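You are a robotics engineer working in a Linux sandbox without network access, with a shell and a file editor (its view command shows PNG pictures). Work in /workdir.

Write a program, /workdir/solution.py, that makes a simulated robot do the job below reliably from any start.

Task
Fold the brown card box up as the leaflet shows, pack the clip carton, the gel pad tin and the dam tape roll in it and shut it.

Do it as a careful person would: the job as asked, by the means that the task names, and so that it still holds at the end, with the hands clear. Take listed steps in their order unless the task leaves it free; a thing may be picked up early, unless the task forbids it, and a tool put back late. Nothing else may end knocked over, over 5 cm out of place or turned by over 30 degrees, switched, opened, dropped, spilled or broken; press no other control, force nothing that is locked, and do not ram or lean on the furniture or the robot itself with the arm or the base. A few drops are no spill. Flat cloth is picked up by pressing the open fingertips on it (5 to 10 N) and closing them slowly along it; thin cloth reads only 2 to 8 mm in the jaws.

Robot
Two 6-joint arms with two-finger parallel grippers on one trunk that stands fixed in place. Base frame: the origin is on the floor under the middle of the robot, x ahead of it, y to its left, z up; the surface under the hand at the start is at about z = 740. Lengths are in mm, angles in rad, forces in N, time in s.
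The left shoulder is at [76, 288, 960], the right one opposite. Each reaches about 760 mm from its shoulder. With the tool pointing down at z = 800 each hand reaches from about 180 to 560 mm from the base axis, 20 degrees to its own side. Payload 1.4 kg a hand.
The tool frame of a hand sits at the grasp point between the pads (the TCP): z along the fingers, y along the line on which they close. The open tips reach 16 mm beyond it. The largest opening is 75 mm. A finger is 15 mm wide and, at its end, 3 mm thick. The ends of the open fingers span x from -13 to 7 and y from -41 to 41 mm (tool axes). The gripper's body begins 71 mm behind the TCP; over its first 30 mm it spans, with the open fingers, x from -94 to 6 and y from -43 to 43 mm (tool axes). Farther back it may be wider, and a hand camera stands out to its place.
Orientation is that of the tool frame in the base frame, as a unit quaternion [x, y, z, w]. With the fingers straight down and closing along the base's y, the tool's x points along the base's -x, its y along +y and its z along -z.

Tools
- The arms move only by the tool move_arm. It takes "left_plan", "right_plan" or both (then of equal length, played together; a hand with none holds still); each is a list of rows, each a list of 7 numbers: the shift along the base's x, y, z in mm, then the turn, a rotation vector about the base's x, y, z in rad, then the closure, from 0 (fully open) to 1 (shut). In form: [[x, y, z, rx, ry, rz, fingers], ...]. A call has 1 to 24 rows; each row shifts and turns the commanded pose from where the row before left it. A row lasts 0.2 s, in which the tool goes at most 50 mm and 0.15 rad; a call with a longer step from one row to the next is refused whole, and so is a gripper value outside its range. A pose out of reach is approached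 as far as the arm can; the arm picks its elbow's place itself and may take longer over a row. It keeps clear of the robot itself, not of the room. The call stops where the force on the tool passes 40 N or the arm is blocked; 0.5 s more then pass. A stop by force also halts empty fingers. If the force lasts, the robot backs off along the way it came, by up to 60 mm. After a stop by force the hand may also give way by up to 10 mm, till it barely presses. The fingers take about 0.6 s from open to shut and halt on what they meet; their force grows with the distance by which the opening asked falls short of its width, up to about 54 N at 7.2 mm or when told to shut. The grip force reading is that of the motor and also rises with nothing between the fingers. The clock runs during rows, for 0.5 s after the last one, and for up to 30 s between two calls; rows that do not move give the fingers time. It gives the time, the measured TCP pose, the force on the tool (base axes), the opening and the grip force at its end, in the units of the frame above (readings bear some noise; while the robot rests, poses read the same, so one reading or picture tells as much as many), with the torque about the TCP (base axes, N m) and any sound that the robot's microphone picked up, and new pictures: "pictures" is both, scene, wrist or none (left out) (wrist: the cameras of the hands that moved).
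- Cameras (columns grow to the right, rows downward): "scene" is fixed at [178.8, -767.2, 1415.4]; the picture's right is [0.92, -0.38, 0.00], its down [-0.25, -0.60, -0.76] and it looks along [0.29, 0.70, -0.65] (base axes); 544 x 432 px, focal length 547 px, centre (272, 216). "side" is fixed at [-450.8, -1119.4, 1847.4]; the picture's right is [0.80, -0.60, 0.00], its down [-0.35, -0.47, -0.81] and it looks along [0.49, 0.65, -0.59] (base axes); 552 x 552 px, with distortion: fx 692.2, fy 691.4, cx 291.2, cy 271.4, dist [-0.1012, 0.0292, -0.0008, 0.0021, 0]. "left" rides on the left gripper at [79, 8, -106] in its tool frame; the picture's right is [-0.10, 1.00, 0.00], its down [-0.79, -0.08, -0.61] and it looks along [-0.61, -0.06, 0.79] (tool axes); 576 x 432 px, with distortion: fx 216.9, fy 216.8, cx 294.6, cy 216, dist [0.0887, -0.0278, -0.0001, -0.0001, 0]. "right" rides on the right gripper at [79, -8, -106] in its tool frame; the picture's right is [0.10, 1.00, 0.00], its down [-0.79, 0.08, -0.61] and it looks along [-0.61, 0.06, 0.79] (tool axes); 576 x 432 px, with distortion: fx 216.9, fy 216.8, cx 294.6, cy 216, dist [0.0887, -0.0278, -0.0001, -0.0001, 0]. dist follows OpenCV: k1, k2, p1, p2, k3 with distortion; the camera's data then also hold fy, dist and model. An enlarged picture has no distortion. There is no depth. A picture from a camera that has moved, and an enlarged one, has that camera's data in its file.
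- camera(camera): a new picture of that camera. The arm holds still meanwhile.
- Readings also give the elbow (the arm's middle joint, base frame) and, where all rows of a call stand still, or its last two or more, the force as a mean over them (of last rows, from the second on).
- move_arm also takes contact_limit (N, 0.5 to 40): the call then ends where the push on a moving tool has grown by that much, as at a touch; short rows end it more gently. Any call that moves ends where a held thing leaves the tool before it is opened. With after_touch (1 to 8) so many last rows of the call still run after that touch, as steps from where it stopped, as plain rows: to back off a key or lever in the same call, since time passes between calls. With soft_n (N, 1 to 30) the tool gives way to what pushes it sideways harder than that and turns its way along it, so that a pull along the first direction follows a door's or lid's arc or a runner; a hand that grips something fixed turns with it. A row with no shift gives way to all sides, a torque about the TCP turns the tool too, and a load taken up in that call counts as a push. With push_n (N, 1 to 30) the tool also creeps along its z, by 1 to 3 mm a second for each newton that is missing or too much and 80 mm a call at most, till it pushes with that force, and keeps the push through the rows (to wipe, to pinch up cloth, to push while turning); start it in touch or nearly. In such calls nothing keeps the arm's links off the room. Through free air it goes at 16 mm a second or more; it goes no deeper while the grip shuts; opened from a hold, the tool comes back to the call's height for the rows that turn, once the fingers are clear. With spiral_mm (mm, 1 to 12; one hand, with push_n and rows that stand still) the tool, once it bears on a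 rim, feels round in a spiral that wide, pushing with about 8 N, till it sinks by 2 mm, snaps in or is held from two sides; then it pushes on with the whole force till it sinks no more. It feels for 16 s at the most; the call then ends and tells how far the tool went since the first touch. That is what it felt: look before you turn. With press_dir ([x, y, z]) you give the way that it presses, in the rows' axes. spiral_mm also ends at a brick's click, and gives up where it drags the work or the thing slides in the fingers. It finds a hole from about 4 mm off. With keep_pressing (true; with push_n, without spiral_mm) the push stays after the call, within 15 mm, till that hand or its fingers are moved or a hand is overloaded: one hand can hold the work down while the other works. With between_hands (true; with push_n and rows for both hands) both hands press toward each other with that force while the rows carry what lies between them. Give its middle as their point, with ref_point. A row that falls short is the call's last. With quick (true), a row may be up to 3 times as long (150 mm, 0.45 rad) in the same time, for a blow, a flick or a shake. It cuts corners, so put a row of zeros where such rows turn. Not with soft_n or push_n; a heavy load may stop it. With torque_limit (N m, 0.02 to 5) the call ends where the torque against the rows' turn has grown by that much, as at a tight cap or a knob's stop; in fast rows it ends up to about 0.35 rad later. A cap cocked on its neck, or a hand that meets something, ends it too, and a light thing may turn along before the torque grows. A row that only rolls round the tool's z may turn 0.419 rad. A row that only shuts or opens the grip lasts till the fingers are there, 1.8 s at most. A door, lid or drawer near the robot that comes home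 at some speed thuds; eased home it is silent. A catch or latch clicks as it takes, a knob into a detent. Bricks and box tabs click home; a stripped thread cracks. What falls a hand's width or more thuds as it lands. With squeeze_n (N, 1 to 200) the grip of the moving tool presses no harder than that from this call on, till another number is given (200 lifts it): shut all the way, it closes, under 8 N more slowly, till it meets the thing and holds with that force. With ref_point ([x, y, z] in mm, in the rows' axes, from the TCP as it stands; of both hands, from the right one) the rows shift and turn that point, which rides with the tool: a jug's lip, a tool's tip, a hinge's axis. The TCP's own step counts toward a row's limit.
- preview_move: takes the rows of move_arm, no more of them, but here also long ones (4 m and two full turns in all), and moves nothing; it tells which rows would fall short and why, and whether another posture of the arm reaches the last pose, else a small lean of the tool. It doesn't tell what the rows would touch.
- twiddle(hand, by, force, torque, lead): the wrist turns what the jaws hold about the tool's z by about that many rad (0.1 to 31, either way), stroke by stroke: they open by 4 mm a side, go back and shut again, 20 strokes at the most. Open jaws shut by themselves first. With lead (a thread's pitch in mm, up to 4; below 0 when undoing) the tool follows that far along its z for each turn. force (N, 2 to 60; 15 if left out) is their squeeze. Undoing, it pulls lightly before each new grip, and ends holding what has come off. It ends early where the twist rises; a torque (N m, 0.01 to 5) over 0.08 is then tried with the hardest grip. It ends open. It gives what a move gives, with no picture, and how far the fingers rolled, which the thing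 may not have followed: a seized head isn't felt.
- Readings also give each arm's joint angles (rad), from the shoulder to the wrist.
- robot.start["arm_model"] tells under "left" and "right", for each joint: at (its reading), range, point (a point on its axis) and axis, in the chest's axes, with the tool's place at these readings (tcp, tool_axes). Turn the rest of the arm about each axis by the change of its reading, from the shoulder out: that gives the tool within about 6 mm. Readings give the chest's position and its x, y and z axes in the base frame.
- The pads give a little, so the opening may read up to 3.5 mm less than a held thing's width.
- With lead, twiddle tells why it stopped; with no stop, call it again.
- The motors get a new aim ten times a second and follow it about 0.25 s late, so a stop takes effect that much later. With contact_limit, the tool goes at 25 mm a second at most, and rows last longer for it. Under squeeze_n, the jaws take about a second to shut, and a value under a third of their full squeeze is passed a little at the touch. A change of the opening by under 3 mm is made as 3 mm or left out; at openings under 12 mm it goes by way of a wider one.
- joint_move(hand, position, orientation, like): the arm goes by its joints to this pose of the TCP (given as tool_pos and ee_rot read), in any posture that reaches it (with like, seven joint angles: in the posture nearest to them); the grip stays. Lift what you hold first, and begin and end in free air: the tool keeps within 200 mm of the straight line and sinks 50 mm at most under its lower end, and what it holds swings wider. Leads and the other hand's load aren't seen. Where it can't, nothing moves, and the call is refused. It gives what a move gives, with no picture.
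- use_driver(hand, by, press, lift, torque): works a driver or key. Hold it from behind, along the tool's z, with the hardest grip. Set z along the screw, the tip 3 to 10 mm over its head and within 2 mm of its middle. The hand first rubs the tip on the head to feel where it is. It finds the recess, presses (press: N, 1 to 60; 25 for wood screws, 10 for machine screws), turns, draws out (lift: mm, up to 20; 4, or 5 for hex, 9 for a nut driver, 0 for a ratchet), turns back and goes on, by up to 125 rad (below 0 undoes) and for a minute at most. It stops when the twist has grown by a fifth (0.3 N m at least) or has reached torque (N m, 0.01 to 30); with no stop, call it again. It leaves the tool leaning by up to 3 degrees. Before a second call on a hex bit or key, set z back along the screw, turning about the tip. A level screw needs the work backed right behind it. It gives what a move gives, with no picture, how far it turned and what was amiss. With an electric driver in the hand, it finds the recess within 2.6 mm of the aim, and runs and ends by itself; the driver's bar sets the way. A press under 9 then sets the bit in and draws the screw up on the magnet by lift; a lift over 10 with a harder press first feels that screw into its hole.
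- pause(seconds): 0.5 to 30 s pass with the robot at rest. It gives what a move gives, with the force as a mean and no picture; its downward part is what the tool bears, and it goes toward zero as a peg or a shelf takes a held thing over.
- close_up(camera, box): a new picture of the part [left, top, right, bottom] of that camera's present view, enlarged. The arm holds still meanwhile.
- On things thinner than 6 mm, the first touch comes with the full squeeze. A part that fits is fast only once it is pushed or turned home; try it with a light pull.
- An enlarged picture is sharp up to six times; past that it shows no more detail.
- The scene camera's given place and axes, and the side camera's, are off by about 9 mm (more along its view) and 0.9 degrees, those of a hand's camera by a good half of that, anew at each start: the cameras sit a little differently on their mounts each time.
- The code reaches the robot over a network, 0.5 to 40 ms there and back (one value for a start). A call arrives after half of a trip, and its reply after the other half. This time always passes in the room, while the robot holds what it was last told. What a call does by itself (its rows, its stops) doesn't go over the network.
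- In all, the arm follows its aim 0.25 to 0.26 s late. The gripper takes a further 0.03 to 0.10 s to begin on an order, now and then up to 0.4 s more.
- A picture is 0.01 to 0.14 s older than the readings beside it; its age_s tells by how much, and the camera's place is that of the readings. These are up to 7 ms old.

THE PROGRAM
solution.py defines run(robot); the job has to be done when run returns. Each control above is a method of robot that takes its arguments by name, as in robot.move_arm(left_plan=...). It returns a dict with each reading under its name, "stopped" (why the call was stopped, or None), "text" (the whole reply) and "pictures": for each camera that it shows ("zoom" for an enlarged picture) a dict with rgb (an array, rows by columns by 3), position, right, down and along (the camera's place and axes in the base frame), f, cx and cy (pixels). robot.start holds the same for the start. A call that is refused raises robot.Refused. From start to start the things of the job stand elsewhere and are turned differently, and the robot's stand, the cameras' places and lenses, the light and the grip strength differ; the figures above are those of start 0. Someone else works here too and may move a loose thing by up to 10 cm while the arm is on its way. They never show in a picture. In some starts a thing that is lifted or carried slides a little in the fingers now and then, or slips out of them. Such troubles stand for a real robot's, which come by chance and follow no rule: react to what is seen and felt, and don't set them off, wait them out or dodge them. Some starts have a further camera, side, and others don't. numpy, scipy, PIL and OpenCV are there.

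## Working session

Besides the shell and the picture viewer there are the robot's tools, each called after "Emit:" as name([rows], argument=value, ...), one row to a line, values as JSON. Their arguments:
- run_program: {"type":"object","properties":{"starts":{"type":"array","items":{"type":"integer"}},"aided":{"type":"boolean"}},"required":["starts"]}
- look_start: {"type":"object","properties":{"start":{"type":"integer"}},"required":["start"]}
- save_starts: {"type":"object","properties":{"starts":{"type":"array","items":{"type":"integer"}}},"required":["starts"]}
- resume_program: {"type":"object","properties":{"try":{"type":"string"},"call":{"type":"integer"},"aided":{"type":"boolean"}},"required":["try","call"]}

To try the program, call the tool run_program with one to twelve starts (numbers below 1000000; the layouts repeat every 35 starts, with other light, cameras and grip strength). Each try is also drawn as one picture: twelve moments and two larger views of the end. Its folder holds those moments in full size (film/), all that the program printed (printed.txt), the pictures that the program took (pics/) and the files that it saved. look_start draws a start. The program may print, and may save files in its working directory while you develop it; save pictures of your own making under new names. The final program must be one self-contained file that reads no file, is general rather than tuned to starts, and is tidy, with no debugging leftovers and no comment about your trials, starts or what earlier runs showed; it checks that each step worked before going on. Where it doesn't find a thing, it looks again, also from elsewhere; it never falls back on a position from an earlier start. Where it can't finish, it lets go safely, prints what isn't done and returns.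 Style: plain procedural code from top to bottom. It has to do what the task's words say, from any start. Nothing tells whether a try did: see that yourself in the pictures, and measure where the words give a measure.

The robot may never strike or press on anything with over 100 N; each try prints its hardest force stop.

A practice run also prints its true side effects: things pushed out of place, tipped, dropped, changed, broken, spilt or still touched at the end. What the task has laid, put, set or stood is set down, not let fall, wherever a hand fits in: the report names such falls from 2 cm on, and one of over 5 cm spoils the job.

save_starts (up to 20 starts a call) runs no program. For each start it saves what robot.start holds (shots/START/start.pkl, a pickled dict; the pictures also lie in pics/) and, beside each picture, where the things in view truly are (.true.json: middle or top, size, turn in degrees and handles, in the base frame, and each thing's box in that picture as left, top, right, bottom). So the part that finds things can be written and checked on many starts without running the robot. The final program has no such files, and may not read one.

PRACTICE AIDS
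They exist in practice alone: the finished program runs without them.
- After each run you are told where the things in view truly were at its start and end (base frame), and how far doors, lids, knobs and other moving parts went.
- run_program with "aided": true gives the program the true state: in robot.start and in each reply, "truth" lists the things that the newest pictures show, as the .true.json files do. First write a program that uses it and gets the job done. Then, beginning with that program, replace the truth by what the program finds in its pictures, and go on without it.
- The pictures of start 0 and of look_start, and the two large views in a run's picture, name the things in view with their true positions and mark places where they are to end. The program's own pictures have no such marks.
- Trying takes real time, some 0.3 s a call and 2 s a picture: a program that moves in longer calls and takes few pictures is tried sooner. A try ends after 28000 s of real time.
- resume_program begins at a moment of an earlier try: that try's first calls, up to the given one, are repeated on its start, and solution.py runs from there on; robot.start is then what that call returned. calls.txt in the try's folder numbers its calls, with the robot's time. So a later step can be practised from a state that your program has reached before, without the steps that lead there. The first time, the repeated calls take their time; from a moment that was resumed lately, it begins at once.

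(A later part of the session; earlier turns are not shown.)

```bash
cd /workdir; cat p2.py
```

```text
# ---------------------------------------------------------------- the blank

def mirrored(outline):
    return [(-x, y) for x, y in outline[::-1]]


def whole(half):
    return half + mirrored(half)


def blank_panels():
    """Each panel's parent, a point and the axis of its crease, and its outline when flat (x to the right, y to the lid)."""
    panels = {
        'base': (None, None, None, whole([(86.5, -69), (86.5, 69)])),
        'front wall': ('base', (0, -69), (-1, 0), whole([(88, -118), (88, -69)])),
        'wall top': ('front wall', (0, -118), (-1, 0), whole([(84.3, -125), (84.3, -118)])),
        'inner wall': ('wall top', (0, -125), (-1, 0),
                       whole([(31, -172.2), (31, -175.2), (65, -175.2), (65, -172.2), (81, -172.2), (81, -125)])),
        'back wall': ('base', (0, 69), (1, 0), whole([(86.7, 69), (86.7, 118.3)])),
        'lid': ('back wall', (0, 118.3), (1, 0), whole([(82, 118.3), (82, 246.2)])),
        'lid flap': ('lid', (0, 246.2), (1, 0), whole([(77, 246.2), (65.5, 288)]))}
    for s, name, turn in ((1, 'right', list), (-1, 'left', mirrored)):
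        panels[name + ' side'] = ('base', (86.5 * s, 0), (0, -s), turn([(86.5, -66.8), (136, -66.8), (136, 66.8), (86.5, 66.8)]))
        panels[name + ' front ear'] = (name + ' side', (0, -65.6), (-1, 0),
                                       turn([(90, -65.6), (90, -125.5), (124.5, -125.5), (134, -105.5), (134, -65.6)]))
        panels[name + ' back ear'] = (name + ' side', (0, 65.7), (1, 0),
                                      turn([(90, 65.7), (134, 65.7), (134, 102.5), (124.5, 123), (90, 123)]))
        panels[name + ' lid wing'] = ('lid', (82 * s, 0), (0, -s),
                                      turn([(82, 125.5), (89, 127), (99, 133), (108, 144), (117, 159), (123.5, 170.5), (123.5, 225), (82, 240.9)]))
    return panels


def within(outline, x, y):
    outline = np.asarray(outline, float)
    inside = np.zeros(np.shape(x), bool)
    for (x0, y0), (x1, y1) in zip(outline, np.roll(outline, -1, 0)):
        if y0 != y1:
            inside ^= ((y0 > y) != (y1 > y)) & (x < x0 + (y - y0) * (x1 - x0) / (y1 - y0))
    return inside


def edge_points():
    """Points along the panels' edges: panel, place, outward direction, and whether the edge is a crease."""
    slot = [(29.3, -65.2), (29.3, -60.3), (66, -60.3), (66, -65.2)]
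    rows = []
    for i, outline in [*enumerate(p[3] for p in PANELS.values()), (0, slot), (0, mirrored(slot))]:
        outline = np.array(outline, float)
        for a, b in zip(outline, np.roll(outline, -1, 0)):
            count, along = int(np.linalg.norm(b - a) / 4), unit(b - a)
            rows += [[i, *(a + (b - a) * (k + 0.5) / count), along[1], -along[0]] for k in range(count)]
    rows = np.array(rows)
    beyond = (rows[:, 1:3] + 0.4 * rows[:, 3:5]).T
    crease = np.any([within(p[3], *beyond) & (rows[:, 0] != i) for i, p in enumerate(PANELS.values())], 0)
    return rows[:, 0].astype(int), rows[:, 1:3], rows[:, 3:5], crease


PANELS = blank_panels()
INDEX = {name: i for i, name in enumerate(PANELS)}
EDGE_PANEL, EDGE_PLACE, EDGE_OUT, EDGE_CREASE = edge_points()


def flat_box(x, y, yaw):
    return dict(p=vec(x, y, TABLE + 1.5), R=about(UP, yaw), angles=np.zeros(len(PANELS)))  # the base's own angle is its tilt


def panel_frames(box):
    """For each panel the turn and the shift that take its flat coordinates to the base frame."""
    tilt, crease = about([-1, 0, 0], box['angles'][0]), vec(0, 69, 0)
    turns, shifts = [box['R'] @ tilt], [box['p'] + box['R'] @ (crease - tilt @ crease)]
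    for angle, (parent, point, axis, _) in list(zip(box['angles'], PANELS.values()))[1:]:
        R, t = turns[INDEX[parent]], shifts[INDEX[parent]]
        fold, point = about([*axis, 0], angle), vec(*point, 0)
        turns.append(R @ fold)
        shifts.append(t + R @ (point - fold @ point))
    return np.array(turns), np.array(shifts)


def outline_points(box):
    """Points along all the panels' edges, as they are folded."""
    turns, shifts = panel_frames(box)
    return shifts[EDGE_PANEL] + np.einsum('nij,nj->ni', turns[EDGE_PANEL, :, :2], EDGE_PLACE)


# ---------------------------------------------------------------- cameras

def project(cam, points):
    d = (np.asarray(points, float) - cam['position']) @ cam['axes']
    depth = np.maximum(d[..., 2], 1e-3)
    x, y = np.clip(d[..., 0] / depth, -1.9, 1.9), np.clip(d[..., 1] / depth, -1.9, 1.9)
    k1, k2, p1, p2, k3 = cam['dist']
    r2 = np.minimum(x * x + y * y, cam['r2'])
    scale = 1 + k1 * r2 + k2 * r2 ** 2 + k3 * r2 ** 3
    x, y = x * scale + 2 * p1 * x * y + p2 * (r2 + 2 * x * x), y * scale + p1 * (r2 + 2 * y * y) + 2 * p2 * x * y
    return np.stack([x, y], -1) * cam['focal'] + cam['centre']


def camera_of(picture):
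    axes = Rotation.from_matrix(np.column_stack([picture['right'], picture['down'], picture['along']])).as_matrix()
    height, width = picture['rgb'].shape[:2]
    return dict(rgb=picture['rgb'], position=np.array(picture['position'], float), axes=axes, size=vec(width, height),
                focal=vec(picture['f'], picture.get('fy') or picture['f']), centre=vec(picture['cx'], picture['cy']),
                dist=np.zeros(5) if picture.get('dist') is None else picture['dist'],
                r2=1.1 * (width ** 2 + height ** 2) / (2 * picture['f']) ** 2)


def nudged(cam, change):
    return dict(cam, position=cam['position'] + change[:3], axes=rot(change[3:6]) @ cam['axes'])


def hand_view(hand, picture):
    """A hand camera's picture with the camera in the tool's axes, and the joints' readings."""
    cam, (p, R) = camera_of(picture), read_pose(hand)
    return dict(cam, position=R.T @ (cam['position'] - p), axes=R.T @ cam['axes'], hand=hand, joints=read_joints(hand))


def in_base(view, cal=None):
    """The camera of a hand's view, placed in the base frame by the calibration."""
    cal = S['cal'][view['hand']] if cal is None else cal
    cam, (p, R) = nudged(view, cal[11:]), true_pose(view['hand'], view['joints'], cal)
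    return dict(cam, position=p + R @ cam['position'], axes=R @ cam['axes'])


def pick(image, pixels, order=1):
    return map_coordinates(image, [pixels[..., 1] - 0.5, pixels[..., 0] - 0.5], order=order, mode='nearest')


def in_picture(cam, pixels, border=4):
    return ((pixels > border) & (pixels < cam['size'] - border)).all(-1)


def brownness(rgb):
    """Red over blue: high on card, low on the table and the robot, whatever the shade."""
    rgb = cv2.GaussianBlur(rgb.astype(np.float32), (0, 0), 0.8) + 12
    return np.log(rgb[..., 0] / rgb[..., 2])


def card_mask(rgb):
    """+1 on card, -1 on bright things of other colours, 0 on dark ones."""
    brown, bright = brownness(rgb), cv2.blur(rgb.max(2), (3, 3)) > 70
    level = cv2.threshold(np.uint8(np.clip(brown[bright], -0.2, 0.8) * 200 + 40), 0, 255, cv2.THRESH_OTSU)[0] / 200 - 0.2
    return np.where(brown > level, 1, -1).astype(np.float32) * bright


def top_view(cam, image, z, step):
    """An image of the camera laid onto the plane at height z, rows along x and columns along y."""
    x, y = np.meshgrid(np.arange(0, 950, step), np.arange(-700, 700, step), indexing='ij')
    pixels = project(cam, np.stack([x, y, np.full(x.shape, z)], -1))
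    uv = np.float32(pixels - 0.5)
    return cv2.remap(image, uv[..., 0], uv[..., 1], cv2.INTER_LINEAR), in_picture(cam, pixels, 1)


def find_blank(cam):
    """The flat blank's place and turn, by its outline anywhere on the table, and how well that matches (up to 1)."""
    step, half = 4, 80
    image, seen = top_view(cam, card_mask(cam['rgb']), TABLE + 3, step)
    image = np.pad(image * seen, half)
    best = (-1,)
    for yaw in range(-180, 180, 3):
        shape = np.zeros((2 * half + 1,) * 2, np.uint8)
        for panel in PANELS.values():
            corners = np.array(panel[3]) @ about(UP, yaw)[:2, :2].T / step + half
            cv2.fillPoly(shape, [np.int32(corners[:, ::-1] * 16)], 1, shift=4)
        template = np.float32(2.0 * shape - cv2.dilate(shape, np.ones((11, 11))))
        score = cv2.matchTemplate(image, template, cv2.TM_CCORR) / np.abs(template).sum()
        i, j = np.unravel_index(score.argmax(), score.shape)
        best = max(best, (score[i, j], i * step, j * step - 700, yaw))
    return flat_box(*best[1:]), best[0]


def flat_edges(box):
    """The cut edges on the upper face of the flat blank: points and outward directions."""
    cut = ~EDGE_CREASE
    return (np.c_[EDGE_PLACE[cut], np.full(cut.sum(), 1.5)] @ box['R'].T + box['p'],
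            np.c_[EDGE_OUT[cut], np.zeros(cut.sum())] @ box['R'].T)


def align_roughly(cam, box, reach):
    """Turn the camera, by up to `reach` degrees, so that the flat blank's outline has card inside and none outside."""
    points, out = flat_edges(box)
    mask = cv2.GaussianBlur(card_mask(cam['rgb']), (0, 0), 1.5)
    pairs = np.stack([points - 6 * out, points + 6 * out])[:, ::3]
    best, turn = -1e9, np.zeros(3)
    for span in (reach, reach / 3):
        centre = turn
        for step in np.stack(np.meshgrid(*[np.linspace(-span, span, n) for n in (11, 11, 5)]), -1).reshape(-1, 3):
            pixels = project(nudged(cam, np.r_[0, 0, 0, cam['axes'] @ np.radians(centre + step)]), pairs)
            values = pick(mask, pixels, 0) * in_picture(cam, pixels).all(0)
            if (values[0] - values[1]).sum() > best:
                best, turn = (values[0] - values[1]).sum(), centre + step
    return nudged(cam, np.r_[0, 0, 0, cam['axes'] @ np.radians(turn)])


def align(cam, box, reaches=(14, 8, 5, 3, 3)):
    """Move the camera so that the flat blank's outline lies on the picture's edges. Gives it and the count of points that fit."""
    points, out = flat_edges(box)
    rgb = cam['rgb'].astype(np.float32)
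    card = cv2.GaussianBlur(rgb[..., 0] - rgb[..., 2], (0, 0), 0.7)
    robot = cv2.dilate(cv2.morphologyEx(np.uint8(rgb.max(2) < 70), cv2.MORPH_OPEN, np.ones((5, 5))), np.ones((7, 7)))
    change, fitting = np.zeros(6), 0
    for reach in reaches:
        now = nudged(cam, change)
        pixels = project(now, points)
        along = project(now, points + np.cross(UP, out)) - pixels
        normal = along[:, ::-1] * [-1, 1] / (np.linalg.norm(along, axis=1)[:, None] + 1e-9)
        offsets = np.arange(-reach - 1, reach + 1.1, 0.5)
        line = pixels[:, None] + normal[:, None] * offsets[:, None]
        profile = pick(card, line)
        drop, offsets = (profile[:, :-4] - profile[:, 4:]) * (1 - pick(robot, line[:, 2:-2], 0)), offsets[2:-2]
        k = np.clip((drop * np.exp(-0.5 * (offsets / reach) ** 2)).argmax(1), 1, len(offsets) - 2)
        a, b, c = (drop[np.arange(len(k)), k + i] for i in (-1, 0, 1))
        found = pixels + normal * (offsets[k] + np.clip(0.25 * (a - c) / np.minimum(a - 2 * b + c, -1e-6), -0.5, 0.5))[:, None]
        ok = in_picture(cam, pixels) & (b > 12) & (a > 0) & (c > 0)
        if ok.sum() < 30:
            return cam, 0
        fit = least_squares(lambda v: np.r_[((project(nudged(cam, v), points[ok]) - found[ok]) * normal[ok]).sum(1), v / ([30] * 3 + [0.1] * 3)],
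                            change, loss='cauchy', f_scale=reach / 6, x_scale=[1] * 3 + [0.005] * 3, max_nfev=15)
        change, fitting = fit.x, int((np.abs(fit.fun[:-6]) < 0.7).sum())
    return nudged(cam, change), fitting


# ---------------------------------------------------------------- calibration

TIP_MARKS = np.array([[5.5, -38.65, 14.5], [5.5, 38.65, 14.5]])  # the open fingers' corners that stand out in their camera
CAL_SPREAD = np.r_[[0.008] * 3, [0.04] * 3, [4] * 3, [0.006] * 2, [6] * 3, [0.006] * 3]  # joints' zeros, arm's foot, camera's mount


def find_tips(view):
    """The pixels of the two open fingers' ends, or None against a dark ground."""
    grey, found = view['rgb'].astype(np.float32).mean(2), []
    for mark in TIP_MARKS:
        pixel = project(view, mark)
        along, corner = unit(pixel - project(view, mark * [0, 1.04, 0] - [0, 0, 10])), np.int32(pixel) - 32
        patch = cv2.resize(grey[corner[1]:corner[1] + 84, corner[0]:corner[0] + 64], None, fx=4, fy=4, interpolation=cv2.INTER_CUBIC)
        dark = np.percentile(patch, 4)
        labels = cv2.connectedComponents(np.uint8(patch < dark + 30))[1]
        if not labels[-1].any():
            return None
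        points = np.argwhere(labels == np.bincount(labels[-1][labels[-1] > 0]).argmax())[:, ::-1]
        x, y = points[(points @ along).argmax()]
        if y < 24 or not 20 <= x < patch.shape[1] - 20:
            return None
        light = np.percentile(patch[y - 24:y + 12, x - 20:x + 20], 65)
        labels = cv2.connectedComponents(np.uint8(patch < (dark + light) / 2 + 3))[1]
        if light < dark + 55 or not labels[y, x]:
            return None
        points = np.argwhere(labels == labels[y, x])[:, ::-1]
        far = points @ along
        end = points[far > far.max() - 12].mean(0)
        found.append((end + along * (far.max() - end @ along) + 0.5) / 4 + corner)
    return np.array(found)


def calibration_errors(values):
    """Misfits of both arms' calibration and the blank's spots to all that the hand cameras have seen."""
    cal, spots = dict(zip(HANDS, values[:34].reshape(2, 17))), values[34:].reshape(-1, 3)
    errors = [cal[h] / CAL_SPREAD for h in HANDS] + [(spots - S['spots']).ravel() / 1000]
    for view, spot, position, axes in S['views']:
        cam, box = in_base(view, cal[view['hand']]), flat_box(*spots[spot])
        errors.append((cam['position'] + 150 * cam['axes'][:, 2] - box['p'] - box['R'] @ (position + 150 * axes[:, 2])) / 0.7)
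        errors.append(cv2.Rodrigues(cam['axes'] @ (box['R'] @ axes).T)[0].ravel() / 0.0025)
    for h in HANDS:
        if S['tips'][h]:
            seen = np.median([tips for _, tips in S['tips'][h]], 0)
            errors.append((project(nudged(S['tips'][h][0][0], cal[h][11:]), TIP_MARKS) - seen).ravel() / 0.3)
    return np.concatenate(errors)


def learn_from(hand, picture, rough):
    """Fit the flat blank in a hand's picture, and improve the calibration and the blank's place by it."""
    view, box = hand_view(hand, picture), S['box']
    tips = find_tips(view) if S['arm'][hand]['grip'] == 0 else None
    if tips is not None:
        S['tips'][hand].append((dict(view, rgb=None), tips))
    cam, fitting = align(align_roughly(in_base(view), box, rough), box)
    if fitting < 110:
        return False
    S['views'].append((dict(view, rgb=None), len(S['spots']) - 1, box['R'].T @ (cam['position'] - box['p']), box['R'].T @ cam['axes']))
    recalibrate()
    return True


def recalibrate():
    values = np.r_[S['cal']['left'], S['cal']['right'], np.ravel(S['spots'])]
    steps = np.r_[CAL_SPREAD, CAL_SPREAD, np.ones(len(values) - 34)] / 100
    slopes = None
    for _ in range(4):
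        errors = calibration_errors(values)
        if slopes is None:
            slopes = np.column_stack([calibration_errors(values + step) - errors for step in np.diag(steps)])
            weights = np.ones(len(errors))
        else:
            weights = (1 + (errors / 3) ** 2) ** -0.5
        values = values - steps * np.linalg.lstsq(slopes * weights[:, None], errors * weights, rcond=None)[0]
    for h, cal in zip(HANDS, values[:34].reshape(2, 17)):
        arm = S['arm'][h]
        q, S['cal'][h] = joints_for(h, arm['p'], arm['R']), cal
        arm['p'], arm['R'] = true_pose(h, q)
    S['spots'] = list(values[34:].reshape(-1, 3))
    S['box'] = flat_box(*S['spots'][-1])


def viewing_poses(hand, count):
    """Poses of the fingertips from which the hand's camera sees much of the blank, with the joints as unlike as can be."""
    s, points = SIDE[hand], flat_edges(S['box'])[0][::4]
    lens, poses = S['lens'][hand], []
    for x, y, z, lean, pitch, roll in np.stack(np.meshgrid([310, 390, 470], [-60, 40, 140, 240], [815, 870], [-10, 20, 45], [-25, 5], [-65, -20, 25, 70]), -1).reshape(-1, 6):
        R = about([-s, 0, 0], lean) @ about([0, 1, 0], pitch) @ about(UP, roll * s) @ DOWN
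        p = vec(x, y * s, z) - R @ TIP
        if margin(hand, p, R) > 0.2 and min((p + R @ [100, 0, -120])[0], (p + R @ [-44, 0, -200])[0]) > 220:
            pixels = project(dict(lens, position=p + R @ lens['position'], axes=R @ lens['axes']), points)
            clear = in_picture(lens, pixels, 10) & (pixels[:, 1] < 190 + 0.6 * np.abs(pixels[:, 0] - 290))
            poses.append((clear.mean(), p + R @ TIP, R, joints_for(hand, p, R)))
    poses = sorted(poses, key=lambda pose: -pose[0])[:max(40, len(poses) // 3)]
    chosen = poses[:1]
    while len(chosen) < count:
        chosen.append(max(poses, key=lambda pose: min(np.linalg.norm(pose[3] - c[3]) for c in chosen)))
    return [pose[1:3] for pose in chosen]


def parked(hand):
    return way([280, 380 * SIDE[hand], 900], DOWN, 0, np.zeros(3), TIP)


def calibrate():
    """Find the blank from afar, then learn from it where the fingers and all cameras truly are."""
    S['lens'] = {h: dict(hand_view(h, S['robot'].start['pictures'][h]), rgb=None) for h in HANDS}
    move({h: parked(h) for h in HANDS}, pictures='scene')
    scene = camera_of(S['reply']['pictures']['scene'])
    S['box'], match = find_blank(scene)
    S['spots'].append(vec(*S['box']['p'][:2], heading(S['box']['R'][:, 0])))
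    for h in HANDS:
        good = 0
        for p, R in viewing_poses(h, 10):
            move({h: way(p, R, at=TIP)}, hold=3, pictures='wrist')
            good += learn_from(h, S['reply']['pictures'][h], 10 if good < 2 else 4)
            if good == 6:
                break
        move({h: parked(h)})
    S['scene'] = dict(align(align_roughly(scene, S['box'], 2.5), S['box'], (6, 4, 3, 2, 2))[0], rgb=None)
```

```bash
cd /workdir; cat p3.py; cat dev.py
```

```text
# ---------------------------------------------------------------- room for the hands

BALLS = np.array([[0, 0, 5, 12], [-12, 0, -25, 22], [-30, 0, -52, 33], [-44, 0, -125, 64], [85, 0, -115, 22], [-44, 0, -175, 44]], float)


def balls(p, R):
    """The middles of balls that cover a hand with its TCP at p."""
    return p + BALLS[:, :3] @ R.T


def gap_between(a, b):
    return (np.linalg.norm(a[..., :, None, :] - b[..., None, :, :], axis=-1) - BALLS[:, 3:] - BALLS[:, 3]).min((-1, -2))


def ease(hand, p, R):
    """Above 0 where a pose of the TCP is in reach and clear of the robot's body, 1 where it is well so."""
    return min(margin(hand, p, R) / 0.3, ((balls(p, R)[:, 0] - BALLS[:, 3]).min() - 150) / 40, 1.0)


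def clearance(p, R, opening, points):
    """About how far the nearest of some points is from the fingers, the body and the camera of a hand."""
    x, y, z = ((points - p) @ R).T
    y, up = np.abs(y), 16 - z
    finger = np.max([x - 6, (-6 - 0.6 * up - x) * 0.86, -up, up - 87, opening / 2 - y, y - opening / 2 - 3 - 0.22 * up], 0)
    body = np.max([x - 8, -100 - x, y - 46, 78 - up, up - 220], 0)
    camera = np.max([x - 102, -x, y - 22, np.abs(up - 128) - 24], 0)
    return min(finger.min(), body.min(), camera.min())


def travel(ways):
    """Take hands to their first way points over the top of the box, then along the rest."""
    top, legs = max(outline_points(S['box'])[:, 2].max() + 35, TABLE + 80), {}
    for h, path in ways.items():
        first, *rest = path if isinstance(path, list) else [path]
        tip = S['arm'][h]['p'] + S['arm'][h]['R'] @ TIP
        legs[h] = [way([*tip[:2], max(tip[2], top)], force=np.zeros(3), at=TIP), dict(first, p=vec(*first['p'][:2], max(first['p'][2], top))), first, *rest]
    move(legs)


def tool(bulge=0, out=0, across=0):
    """Tool axes: fingers down, their slanted edges towards the heading `bulge`, the wrist leant along the first and the second axis."""
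    return about([0, 1, 0], out) @ about([-1, 0, 0], across) @ about(UP, bulge) @ DOWN


def closure(opening):
    return 1 - opening / 75


# ---------------------------------------------------------------- sliding the blank

def slide_blank(x, y, yaw):
    """Draw the flat blank towards a place with a fingertip of each hand, as far as one hold allows."""
    box, middle = S['box'], vec(0, 56, 0)
    first, turn = box['p'] + box['R'] @ middle, wrap(yaw - heading(box['R'][:, 0]))
    shift = vec(x, y, TABLE + 1.5) + about(UP, yaw) @ middle - first

    def spot(point, part):
        return first + shift * part + about(UP, turn * part) @ box['R'] @ (point - middle) + 3 * UP

    points = [vec(u, v, 0) for v in (-140, -95, -40, 10, 50, 95, 150, 210) for u in (-60, 0, 60)] + [vec(u, v, 0) for u in (-112, 112) for v in (-40, 40)]
    for share in (1, 0.7, 0.5, 0.3):
        holds = {h: [] for h in HANDS}
        for h in HANDS:
            for point in points:
                path = [spot(point, part) for part in np.linspace(0, share, 4)]
                if min(p[0] for p in path) > S['edge'] + 15:
                    turns = [tool(b * SIDE[h], out, across * SIDE[h]) for b, out, across in ((0, -20, 25), (-50, -10, 20), (-60, 5, 15), (-40, -25, 35))]
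                    score, R = max(((min(ease(h, p - R @ TIP, R) for p in path), R) for R in turns), key=lambda pair: pair[0])
                    holds[h].append((score, point, R, np.array([balls(p - R @ TIP, R) for p in path])))
        pairs = [(min(a[0], b[0], gap_between(a[3], b[3]).min() / 50, np.linalg.norm(a[1] - b[1]) / 200,
                      (a[3][:, 0, 1] - b[3][:, 0, 1]).min() / 60), a, b) for a in holds['left'] for b in holds['right']]
        score, *chosen = max(pairs, key=lambda pair: pair[0], default=(0,))
        if score > 0.5:
            break
    else:
        raise Trouble('the blank lies out of the reach of both hands')
    hold, count = dict(zip(HANDS, chosen)), int(abs(turn) * share / 10) + 1
    move({h: [way(spot(hold[h][1], 0) + 80 * UP, hold[h][2], 1, at=TIP), way(spot(hold[h][1], 0) + 10 * UP)] for h in HANDS})
    move({h: [way(spot(hold[h][1], 0)), way(force=-10 * UP)] for h in HANDS}, speed=40)
    pull = {h: 5 * unit(spot(hold[h][1], share) - spot(hold[h][1], 0.9 * share)) - 10 * UP for h in HANDS}
    move({h: [way(spot(hold[h][1], share * (i + 1) / count), force=pull[h]) for i in range(count)] for h in HANDS}, speed=80)
    for _ in range(3):
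        miss = {h: (spot(hold[h][1], share) - place_of(h)) * [1, 1, 0] for h in HANDS}
        print('miss', miss)
        if max(map(np.linalg.norm, miss.values())) < 4:
            break
        move({h: way(force=S['arm'][h]['force'] + np.clip(0.3 * miss[h], -3, 3)) for h in HANDS})
    a, b = (place_of(h) for h in HANDS)
    R = about(UP, heading(a - b) - heading(hold['left'][1] - hold['right'][1]))
    S['box'] = flat_box(*((a + b - R @ (hold['left'][1] + hold['right'][1])) / 2)[:2], heading(R[:, 0]))
    move({h: [way(force=np.zeros(3)), way(spot(hold[h][1], share) + 90 * UP)] for h in HANDS})


def look_at_blank(hands=HANDS):
    """Measure where the flat blank lies now."""
    S['spots'].append(vec(*S['box']['p'][:2], heading(S['box']['R'][:, 0])))
    for h in hands:
        move({OTHER[h]: parked(OTHER[h])})
        for p, R in viewing_poses(h, 3):
            move({h: way(p, R, 0, at=TIP)}, hold=3, pictures='wrist')
            if learn_from(h, S['reply']['pictures'][h], 8):
                break
        else:
            raise Trouble('the blank is not where it was drawn to')


# ---------------------------------------------------------------- moves about a crease

def work_at(name):
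    """Take a panel's crease as the origin of `local`. Gives the hand on that panel's side, then the other."""
    _, point, axis, _ = PANELS[name]
    along = S['box']['R'] @ [*axis, 0]
    out = np.cross(UP, along)
    along = along * np.sign(along[0])
    S['origin'], S['axes'] = S['box']['p'] + S['box']['R'] @ [*point, 0], np.column_stack([out, along, UP])
    return ('left', 'right') if out[1] > 0 else ('right', 'left')


def local(p=None, R=None, grip=None, force=None, at=None, seconds=0):
    """A way point in the crease's axes: out along the flat panel, along the crease away from the robot, and up."""
    axes = S['axes']
    mirror = vec(1, np.sign(np.linalg.det(axes)), 1)
    return way(None if p is None else S['origin'] + axes @ p, None if R is None else axes @ R * mirror, grip,
               None if force is None else axes @ force, None if at is None else at * mirror, seconds)


def local_place(hand):
    return (place_of(hand, S['arm'][hand]['at']) - S['origin']) @ S['axes']


def polar(radius, degrees, along=0):
    return vec(radius * np.cos(np.radians(degrees)), along, radius * np.sin(np.radians(degrees)))


def pad_corner(R, opening, side):
    """In the tool's axes, the lowest point of the pad's end on the finger that lies towards `side`."""
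    return vec(6 * np.clip(-R[2, 0] / 0.1, -1, 1), np.sign(R[:, 1] @ side) * opening / 2, 16)

# ================= development aids
import pickle, os, time, inspect
np.set_printoptions(precision=1, suppress=True, linewidth=200)
DEV = dict(calls=0, truth={}, log=[])
class Spy:
    def __init__(s, robot): s.r = robot; s.start = robot.start; s.Refused = robot.Refused; note(robot.start)
    def __getattr__(s, name):
        def call(**kw):
            r = getattr(s.r, name)(**kw); DEV['calls'] += 1; note(r)
            if r.get('stopped') or 'short by' in r['text']: print('   STOP', DEV['calls'], r['stopped'], [l[:200] for l in r['text'].split('\n') if 'short by' in l])
            for l in r['text'].split('\n'):
                if 'sound' in l or 'click' in l: print('   SOUND', DEV['calls'], l[:200])
            return r
        return call
def note(r):
    for t in r.get('truth', []) or []: DEV['truth'][t['name'].replace('brown card box', '').strip() or 'base'] = dict(t, call=DEV['calls'])
def save(name):
    pickle.dump(({k: v for k, v in S.items() if k != 'robot'}, DEV), open(f'ck_{name}.pkl', 'wb')); print('CHECKPOINT', name, 'call', DEV['calls'], 't', S['reply']['clock'])
def load(robot, path):
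    s, d = pickle.load(open(path, 'rb')); S.clear(); S.update(s); DEV.update(d); S['robot'] = Spy(robot)
def truth(tag='', cam='scene'):
    if cam: S['robot'].camera(camera=cam)
    T = DEV['truth']; seen = {} if tag else DEV.setdefault('seen', {}); b = T['base']; short = lambda n: ''.join(w[0] for w in n.split()) if n != 'lid' else n
    print('  T', tag, b['centre'], b['yaw'], b['tilt'], ' '.join(f"{short(k)}={t['now']}{'' if t['call']==DEV['calls'] else '?'}" for k, t in sorted(T.items()) if 'now' in t and abs(t['now']) > .9 and abs(t['now'] - seen.get(k, 0)) > (0 if tag else .7)))
    seen.update({k: t['now'] for k, t in T.items() if 'now' in t and (tag or abs(t['now'] - seen.get(k, 0)) > .7)})
def true_box():
    T = DEV['truth']; tilted = T['base']['tilt'] > 4; P, Q = ([], []) if tilted else ([(0, 0)], [T['base']['centre'][:2]])
    for n in ('back wall', 'lid', 'lid flap') if tilted else ('left side', 'right side', 'front wall', 'back wall'):
        if n in T and T[n]['call'] == T['base']['call']: P.append(PANELS[n][1]); Q.append(T[n]['pivot'][:2])
    P = np.array(P, float); Q = np.array(Q, float)
    x = least_squares(lambda v: np.r_[((P @ about(UP, v[2])[:2, :2].T) + v[:2] - Q).ravel(), v[2] - T['base']['yaw']], [*Q[0], T['base']['yaw']]).x
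    b = flat_box(*x)
    for n, i in INDEX.items():
        if n in T and 'now' in T[n]: b['angles'][i] = T[n]['now']
    if tilted: b['angles'][0] = T['back wall']['now']
    return b
def zoom(P, rad, name='scene'):
    c = S['scene'] if name == 'scene' else camera_of(DEV['side'])
    u, v = project(c, P); k = rad * c['focal'][0] / ((np.asarray(P) - c['position']) @ c['axes'][:, 2]); W, H = c['size']
    k = min(k, H / 2 - 1); a = k * W / H; u = np.clip(u, a, W - a); v = np.clip(v, k, H - k)
    return S['robot'].close_up(camera=name, box=[int(max(0, u - a)), int(max(0, v - k)), int(min(W, u + a)), int(min(H, v + k))])['pictures']['zoom']
_move = move
def move(ways, **kw):
    ok = _move(ways, **kw)
    DEV['log'].append({h: (dict(S['arm'][h]), read_joints(h), S['cal'][h].copy(), kw.get('hold', 2)) for h in ways})
    return ok
def show(tag, *hs):
    r = S['reply']; A = S['axes']
    print('  ', tag, *[f"| {h[0]} at {local_place(h)} err {(place_of(h, S['arm'][h]['at']) - S['arm'][h]['p'] - S['arm'][h]['R'] @ S['arm'][h]['at']) @ A} F {np.array(r[h + '_ft_force']) @ A} w {r[h + '_width']}" for h in hs], 'gap', hgap())
def W(*v): b=S['box']; return b['p']+b['R']@(vec(*v)-[0,0,1.5])
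def V(*v): return S['box']['R']@vec(*v)
def start(robot):
    begin(Spy(robot)); DEV['side']=robot.start['pictures'].get('side'); calibrate(); save('cal'); print(S['spots'])
def hzoom(h,P,rad):
    c=in_base(dict(S['lens'][h],joints=read_joints(h)))
    u,v=project(c,P); k=rad*c['focal'][0]/((np.asarray(P)-c['position'])@c['axes'][:,2]); Wd,H=c['size']
    k=min(k,H/2-1); a=k*Wd/H; u=np.clip(u,a,Wd-a); v=np.clip(v,k,H-k)
    return S['robot'].close_up(camera=h,box=[int(max(0,u-a)),int(max(0,v-k)),int(min(Wd,u+a)),int(min(H,v+k))])['pictures']['zoom']
def ang(*names): return [DEV['truth'][n]['now'] if DEV['truth'][n]['call']==DEV['calls'] else None for n in names]
def hands(): return ('right','left') if S['mirror']>0 else ('left','right')
def tboxrel():
    b=true_box(); return np.round(S['box']['R'].T@(b['p']+DEV.get('off',0)-S['box']['p']),1)[:2], round(wrap(heading(b['R'][:,0])-heading(S['box']['R'][:,0])),1)
def hgap(): return round(float(gap_between(*[balls(*true_pose(h)) for h in HANDS])))
def look(*a, **k):
    S['robot'].camera(camera='scene'); b = true_box(); b['p'] = b['p'] + DEV.get('off', vec(2, 0, 0)); S['box'] = b
```

```bash
cd /workdir; cat p4.py
```

```text
# ---------------------------------------------------------------- folding

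def pry_up(hand, width, along):
    """Raise a flat panel's edge: one fingertip bears just inside the crease, the other nips the edge and rolls over it."""
    R, opening, inward = tool(90, 4, -18), width + 13, vec(-1, 0, 0)
    travel({hand: local([-7.5, along, 9], R, closure(opening), at=pad_corner(R, opening, inward))})
    settle(hand)
    move({hand: [local([-7.5, along, 1.5]), local(force=-20 * UP)]}, speed=30)
    move({hand: local(grip=1)}, hold=6, squeeze_n=12)
    move({hand: local([-7.5, along, 1.5], tool(90, -38, -18), at=pad_corner(R, S['reply'][hand + '_width'], inward))}, turn=0.4, hold=12)
    move({hand: local([-7.5, along, 1.5], tool(90, -22, -18))}, turn=0.4)
    move({hand: local([-7.5, along, 1.5], grip=closure(70), at=pad_corner(R, 70, inward), force=-3 * UP, seconds=0.8)}, squeeze_n=200)
    move({hand: [local(force=np.zeros(3)), local([-7.5, along, 80])]})


def hold_down(hand, place, lean=40):
    """Press the card onto the table with both fingertips."""
    travel({hand: local(place + 12 * UP, tool(0, -lean), closure(20), at=TIP)})
    move({hand: [local(place + 4 * UP), local(force=-18 * UP)]}, speed=40)


def lift_off(hand):
    move({hand: [way(force=np.zeros(3)), way(place_of(hand) + 100 * UP, at=TIP)]})


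def push_over(hand, holder, place, width, along, degrees, lean=40):
    """Get a fingertip under a raised panel and bend it so far, while the other hand holds the card down."""
    def pushing(angle, force):
        radius = width * np.interp(angle, [30, 110], [0.77, 0.68])
        return local(polar(radius, angle - 7, along), tool(90, np.interp(angle, [50, 160], [50, 15])), force=polar(force, angle + 90))

    travel({hand: local([width + 12, along, 8], tool(90, 50), 1, at=TIP)})
    hold_down(holder, place, lean)
    move({hand: [pushing(a, np.interp(a, [20, 60], [0, 2.5])) for a in (17, 32, 47, 62)]}, speed=40)
    force = 2.5
    for angle in [*np.arange(80, degrees, 16), degrees, degrees, degrees]:
        move({hand: pushing(angle, force + 0.3)}, speed=40)
        x, _, z = local_place(hand)
        short = angle - 7 - heading([x, z])
        force = np.clip(force + 0.15 * short, 1, 10)
        show((angle, round(short), round(force, 1)), hand); truth(cam=None)
        if angle == degrees and abs(short) < 3:
            break
    S['robot'].pause(seconds=7)
    truth(cam=hand)
    move({hand: [pushing(a, 0) for a in np.linspace(degrees, 0.6 * degrees - 15, 5)] + [local([width + 10, along, 90])]}, speed=60)
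    lift_off(holder)


def fold_side(name):
    hand, holder = work_at(name)
    travel({holder: parked(holder)})
    pry_up(hand, 49.5, 25)
    truth('pried', cam=hand)
    push_over(hand, holder, vec(-112, 25, 0), 49.5, 25, 140)


def on_panel(name, angle, point, R):
    """Where a point and axes of the flat blank come to lie when their panel is folded so far."""
    angles = S['box']['angles'].copy()
    angles[INDEX[name]] = angle
    turn, shift = (part[INDEX[name]] for part in panel_frames(dict(S['box'], angles=angles)))
    return shift + turn @ point, turn @ R


def fold_ear(hand, name):
    """Take an ear by its faces from above and turn it well past the right angle."""
    s, end = np.sign(PANELS[name][3][0])
    point, top, now, options = vec(119 * s, 112 * end, 0), 153, S['box']['angles'][INDEX[name]], []
    for face in (1, -1):
        for lean in (0, -12, 12, -24, 24):
            for first in (0, 8, 16):
                R = about(UP, lean) @ frame([-s, 0, 0], [0, 0, face])
                poses = [on_panel(name, angle, point, R) for angle in np.linspace(now + first, top, 10)]
                score = min(ease(hand, p + lift * UP - R @ TIP, R) for p, R in poses for lift in (0, 50))
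                options.append((score - first / 100 - abs(lean) / 100, R, first))
    score, R, first = max(options, key=lambda option: option[0])
    print(name, np.argmax([o[0] for o in options]), score)

    def turned(angle, lift=0, grip=None):
        p, turn = on_panel(name, angle, point, R)
        return way(p + lift * UP, turn, grip, np.zeros(3), np.zeros(3))

    move({hand: [turned(now + first, 50, closure(44)), turned(now + first)]})
    settle(hand)
    move({hand: way(grip=1)}, hold=4)
    show('gripped', hand); truth('gripped', cam=hand)
    move({hand: [turned(angle) for angle in np.linspace(now + first, top, 10)[1:]]}, turn=0.6, hold=3)
    show('in', hand); truth('in', cam=hand)
    S['robot'].pause(seconds=7)
    move({hand: [turned(angle) for angle in np.linspace(top, 94, 5)[1:]]}, turn=0.6)
    move({hand: [way(grip=closure(24), seconds=0.6), turned(94, 50)]})
    truth('free', cam=hand)


def shift_box(x, y, yaw, tilt=0):
    """Take the box by a side wall and slide it towards a place, as far as one hold allows; there the tray is given a tilt."""
    box, middle = S['box'], vec(0, 56, 0)
    first, turn = box['p'] + box['R'] @ middle, wrap(yaw - heading(box['R'][:, 0]))
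    shift = vec(x, y, TABLE + 1.5) + about(UP, yaw) @ middle - first

    def stages(share):
        turns = [(part, about(UP, turn * part) @ box['R']) for part in np.linspace(0, share, 7)]
        boxes = [dict(box, p=first + shift * part - R @ middle, R=R) for part, R in turns]
        if share == 1:
            boxes += [dict(boxes[-1], angles=np.r_[angle, box['angles'][1:]]) for angle in np.linspace(box['angles'][0], tilt, 5)[1:]]
        return boxes, [[part[0] for part in panel_frames(b)] for b in boxes]

    turned, origin = stages(0)[1][0]
    edges = (outline_points(box) - origin) @ turned
    holds = [(vec(u, v, 30), tool(bulge, 0, lean)) for u in (-87, 87) for v in (-25, 0, 25) for bulge in (90, -90) for lean in range(-45, 46, 15)]
    holds = [(point, R) for point, R in holds if clearance(point, R, 34, edges[np.abs(edges[:, 0] - point[0]) > 5]) > 6]
    for share in (1, 0.7, 0.5, 0.3):
        boxes, frames = stages(share)
        checks = frames + [(T, t + 110 * UP) for T, t in (frames[0], frames[-1])]
        options = [(min(min(ease(h, t + T @ point, T @ R), (T @ R)[2, 2] * -3 - 1.5) for T, t in checks) - abs(point[1] - box['angles'][0]) / 1000, h, point, R)
                   for h in HANDS for point, R in holds]
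        score, hand, point, R = max(options, key=lambda option: option[0])
        if score > 0.5:
            break
    else:
        raise Trouble('the box is out of reach')
    print('hold', hand, point, R[:, 2], share, score)
    poses = [(t + T @ point, T @ R) for T, t in frames]
    travel({OTHER[hand]: parked(OTHER[hand])})
    travel({hand: [way(poses[0][0] - 60 * poses[0][1][:, 2], poses[0][1], closure(34), at=np.zeros(3)), way(poses[0][0])]})
    move({hand: way(grip=1)}, hold=4); truth(cam=None)
    move({hand: [way(*pose, force=-2.5 * UP) for pose in poses[1:]]}, speed=100, turn=0.5); truth(cam=None)
    move({hand: [way(force=np.zeros(3)), way(grip=closure(26), seconds=0.8), way(poses[-1][0] - 60 * poses[-1][1][:, 2])]}); truth(cam=None)
    S['box'] = boxes[-1]


def on_side(angle, grip=None, force=None, back=0):
    """The way point of a hand that holds the near side wall by its faces at this angle."""
    s = -np.sign(S['box']['R'][0, 0])
    p, R = on_panel('right side' if s > 0 else 'left side', angle, vec(112.5 * s, 14, 0), about([0, s, 0], 90) @ tool(-90, 0, 30))
    return way(p - back * R[:, 2], R, grip, force, np.zeros(3))


def roll_front():
    hand, holder = work_at('inner wall')
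    travel({holder: parked(holder)})
    pry_up(hand, 47.2, 0)
    work_at('front wall')
    move({hand: [local([130, 0, 80], tool(90, 50), 1, np.zeros(3), TIP), local([114, 0, 6])]})
    move({holder: [on_side(82, closure(36), np.zeros(3), 75), on_side(82)]})
    settle(holder)
    move({holder: way(grip=1)}, hold=4)
    move({holder: way(force=-10 * UP)})
    truth('held', cam=hand)
    move({hand: local([94, 0, 6])}, speed=40)
    save('under')
    roll_2()


def roll_2():
    hand, holder = work_at('front wall')

    def fork(x, z, lean, opening, fx, fz):
        R = tool(90, lean)
        return local([x, 0, z], R, closure(opening), vec(fx, 0, fz), vec(0, -np.sign(R[0, 1]) * opening / 2, 16))

    for state in ((85, 29, 50, 0, -1, 1), (72, 50, 50, 0, -1, 1), (46, 76, 50, 0, -1, 1), (12, 88, 45, 20, -2, 0), (-20, 84, 35, 45, -2, -1),
                  (-34, 72, 22, 60, -2, -2), (-39, 55, 10, 60, 0, -3), (-37, 38, 3, 56, 1, -3), (-30, 24, 0, 42, 2, -3)):
        move({hand: fork(*state)}, speed=40)
        if state[0] == 12: move({holder: on_side(90.5)})
        show(state[:2], hand); truth(cam=hand)
    save('rolled')
    roll_3()


def roll_3():
    hand, holder = work_at('front wall')
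    R = tool(90)
    move({hand: local([-8, 0, 12], R, at=TIP, grip=closure(36), force=vec(1, 0, -4))}, speed=30); show('down', hand); truth(cam=hand)
    move({hand: local([-6, 0, 4], grip=closure(26), force=vec(1, 0, -5))}, speed=30); show('down', hand); truth(cam=hand)
    move({hand: local([-3.5, 0, 4], grip=1, force=-3 * UP)}, hold=8); show('pinch', hand); truth(cam=hand); print(S['reply']['text'][:900])
    move({hand: [local(grip=closure(30), force=np.zeros(3), seconds=0.8), local([-3.5, 0, 110])]}); truth('free', cam=hand)
    move({holder: [way(grip=closure(30), force=np.zeros(3), seconds=0.8), way(S['arm'][holder]['p'] - 80 * S['arm'][holder]['R'][:, 2])]})


def raise_back():
    """Bring the back wall square to the base: the lid is held flat while the tray is rocked up onto the wall."""
    holder, hand = work_at('back wall')

    def pushing(angle, force, radius=146):
        return local(polar(radius, 164 - angle), tool(90, np.interp(angle, [0, 90], [-58, -34])), 1, polar(-force, 170 - angle), TIP)

    move({holder: [local([64, 0, 100], tool(180, 40), closure(20), np.zeros(3), TIP), local([64, 0, 12])], hand: [local([-170, 0, 110], tool(90, -58), 1, np.zeros(3), TIP), pushing(0, 0, 156)]})
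    move({holder: [local([64, 0, 4]), local(force=-18 * UP)]}, speed=40)
    move({hand: [pushing(0, 0), pushing(0, 4)]}, speed=30)
    for a in (15, 30, 50, 70, 92):
        move({hand: [pushing(b, 5) for b in (a - 10, a - 5, a)]}, speed=60)
        show(a, hand); truth(cam=hand)
    S['robot'].pause(seconds=7)
    move({hand: [pushing(a, 3) for a in np.linspace(85, 48, 6)] + [pushing(46, 0, 180)]}, speed=60)
    truth('released', cam=hand)
    lift_off(holder)


def fold_flap():
    hand, holder = work_at('lid flap')
    travel({holder: parked(holder)})
    pry_up(hand, 41.8, 0)
    truth('pried', cam=hand)
    push_over(hand, holder, vec(-55, 0, 0), 41.8, 0, 110, 25)


def fold_wing(name):
    hand, holder = work_at(name)
    travel({holder: parked(holder)})
    pry_up(hand, 41.5, 190)
    truth('pried', cam=hand)
    push_over(hand, holder, vec(-107, 190, 0), 41.5, 190, 155)


def shut_lid():
    """One hand bends the back wall and the lid over, while the other backs the box and then tucks the flap in."""
    behind, ahead = work_at('back wall')

    def fork(wall, lid, force):
        tip = polar(49.3, wall) + polar(32, wall + lid) + polar(2, wall + lid - 90)
        across = tip - polar(27, wall) - polar(1.5, wall - 90)
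        R, opening = tool(90, min(66, 180 - heading(across[::2]))), np.linalg.norm(across)
        return local(tip, R, closure(opening), polar(force, wall + lid + 90), vec(0, np.sign(R[2, 1]) * opening / 2, 16))

    def on_flap(lid, flap, off=0):
        return polar(49.3, 90) + polar(127.9, 90 + lid) + polar(28, 90 + lid + flap) + polar(2 + off, lid + flap)

    travel({ahead: [local([-165, 0, 45], tool(90, -58), 1, at=TIP), local([-141, 0, 36])], behind: dict(fork(55, 0, 0), p=local([165, 0, 70])['p'])})
    truth('ready', cam='scene'); save('ready')
    for state in ((55, 0, 0), (70, 8, 1), (88, 24, 2), (90, 40, 2.5), (90, 55, 3), (90, 67, 3.3)):
        move({behind: fork(*state)}, speed=50); show(state, behind, ahead); truth(cam=None)
    insist(behind, 6, 2.5, 2); show('lid', behind); truth(cam=None)
    save('lid')
    flap = S['box']['angles'][INDEX['lid flap']]
    move({ahead: [local([-175, 0, 55]), local([-175, 0, 95], tool(90, -55)), local(on_flap(67, flap, 12))]}, speed=80); show('front', behind, ahead); truth(cam=ahead)
    for angle in np.linspace(flap, 108, 5):
        push = (angle - flap) / 11
        move({ahead: local(on_flap(67, angle), force=vec(push, 0, 0)), behind: local(force=vec(-0.7 * push - 1.3, 0, -3))}, speed=30); show(round(angle), behind, ahead); truth(cam=None)
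    for lid in (72, 77):
        move({ahead: local(on_flap(lid, 106)), behind: dict(fork(90, lid, 0), force=None)}, speed=30); show(lid, behind, ahead); truth(cam=None)
    save('tucked')
    move({ahead: [local(force=np.zeros(3)), local([-170, 0, 75]), local([-150, 0, 115]), local([-112, 0, 100], tool(90, -35))], behind: local(force=vec(-1.5, 0, -4))}, speed=60); show('away', behind, ahead); truth(cam=None)
    move({ahead: local([-112, 0, 51], force=-4 * UP), behind: fork(90, 90, 3)}, speed=30); show('down', behind, ahead); truth(cam=None)
    move({ahead: local(force=-12 * UP)}); show('press', behind, ahead); truth(cam=None)
    S['robot'].pause(seconds=10); truth(cam=None)
    move({behind: [local(force=np.zeros(3)), local([30, 0, 100])]}); truth(cam=None)
    lift_off(ahead); truth(cam=None)
```

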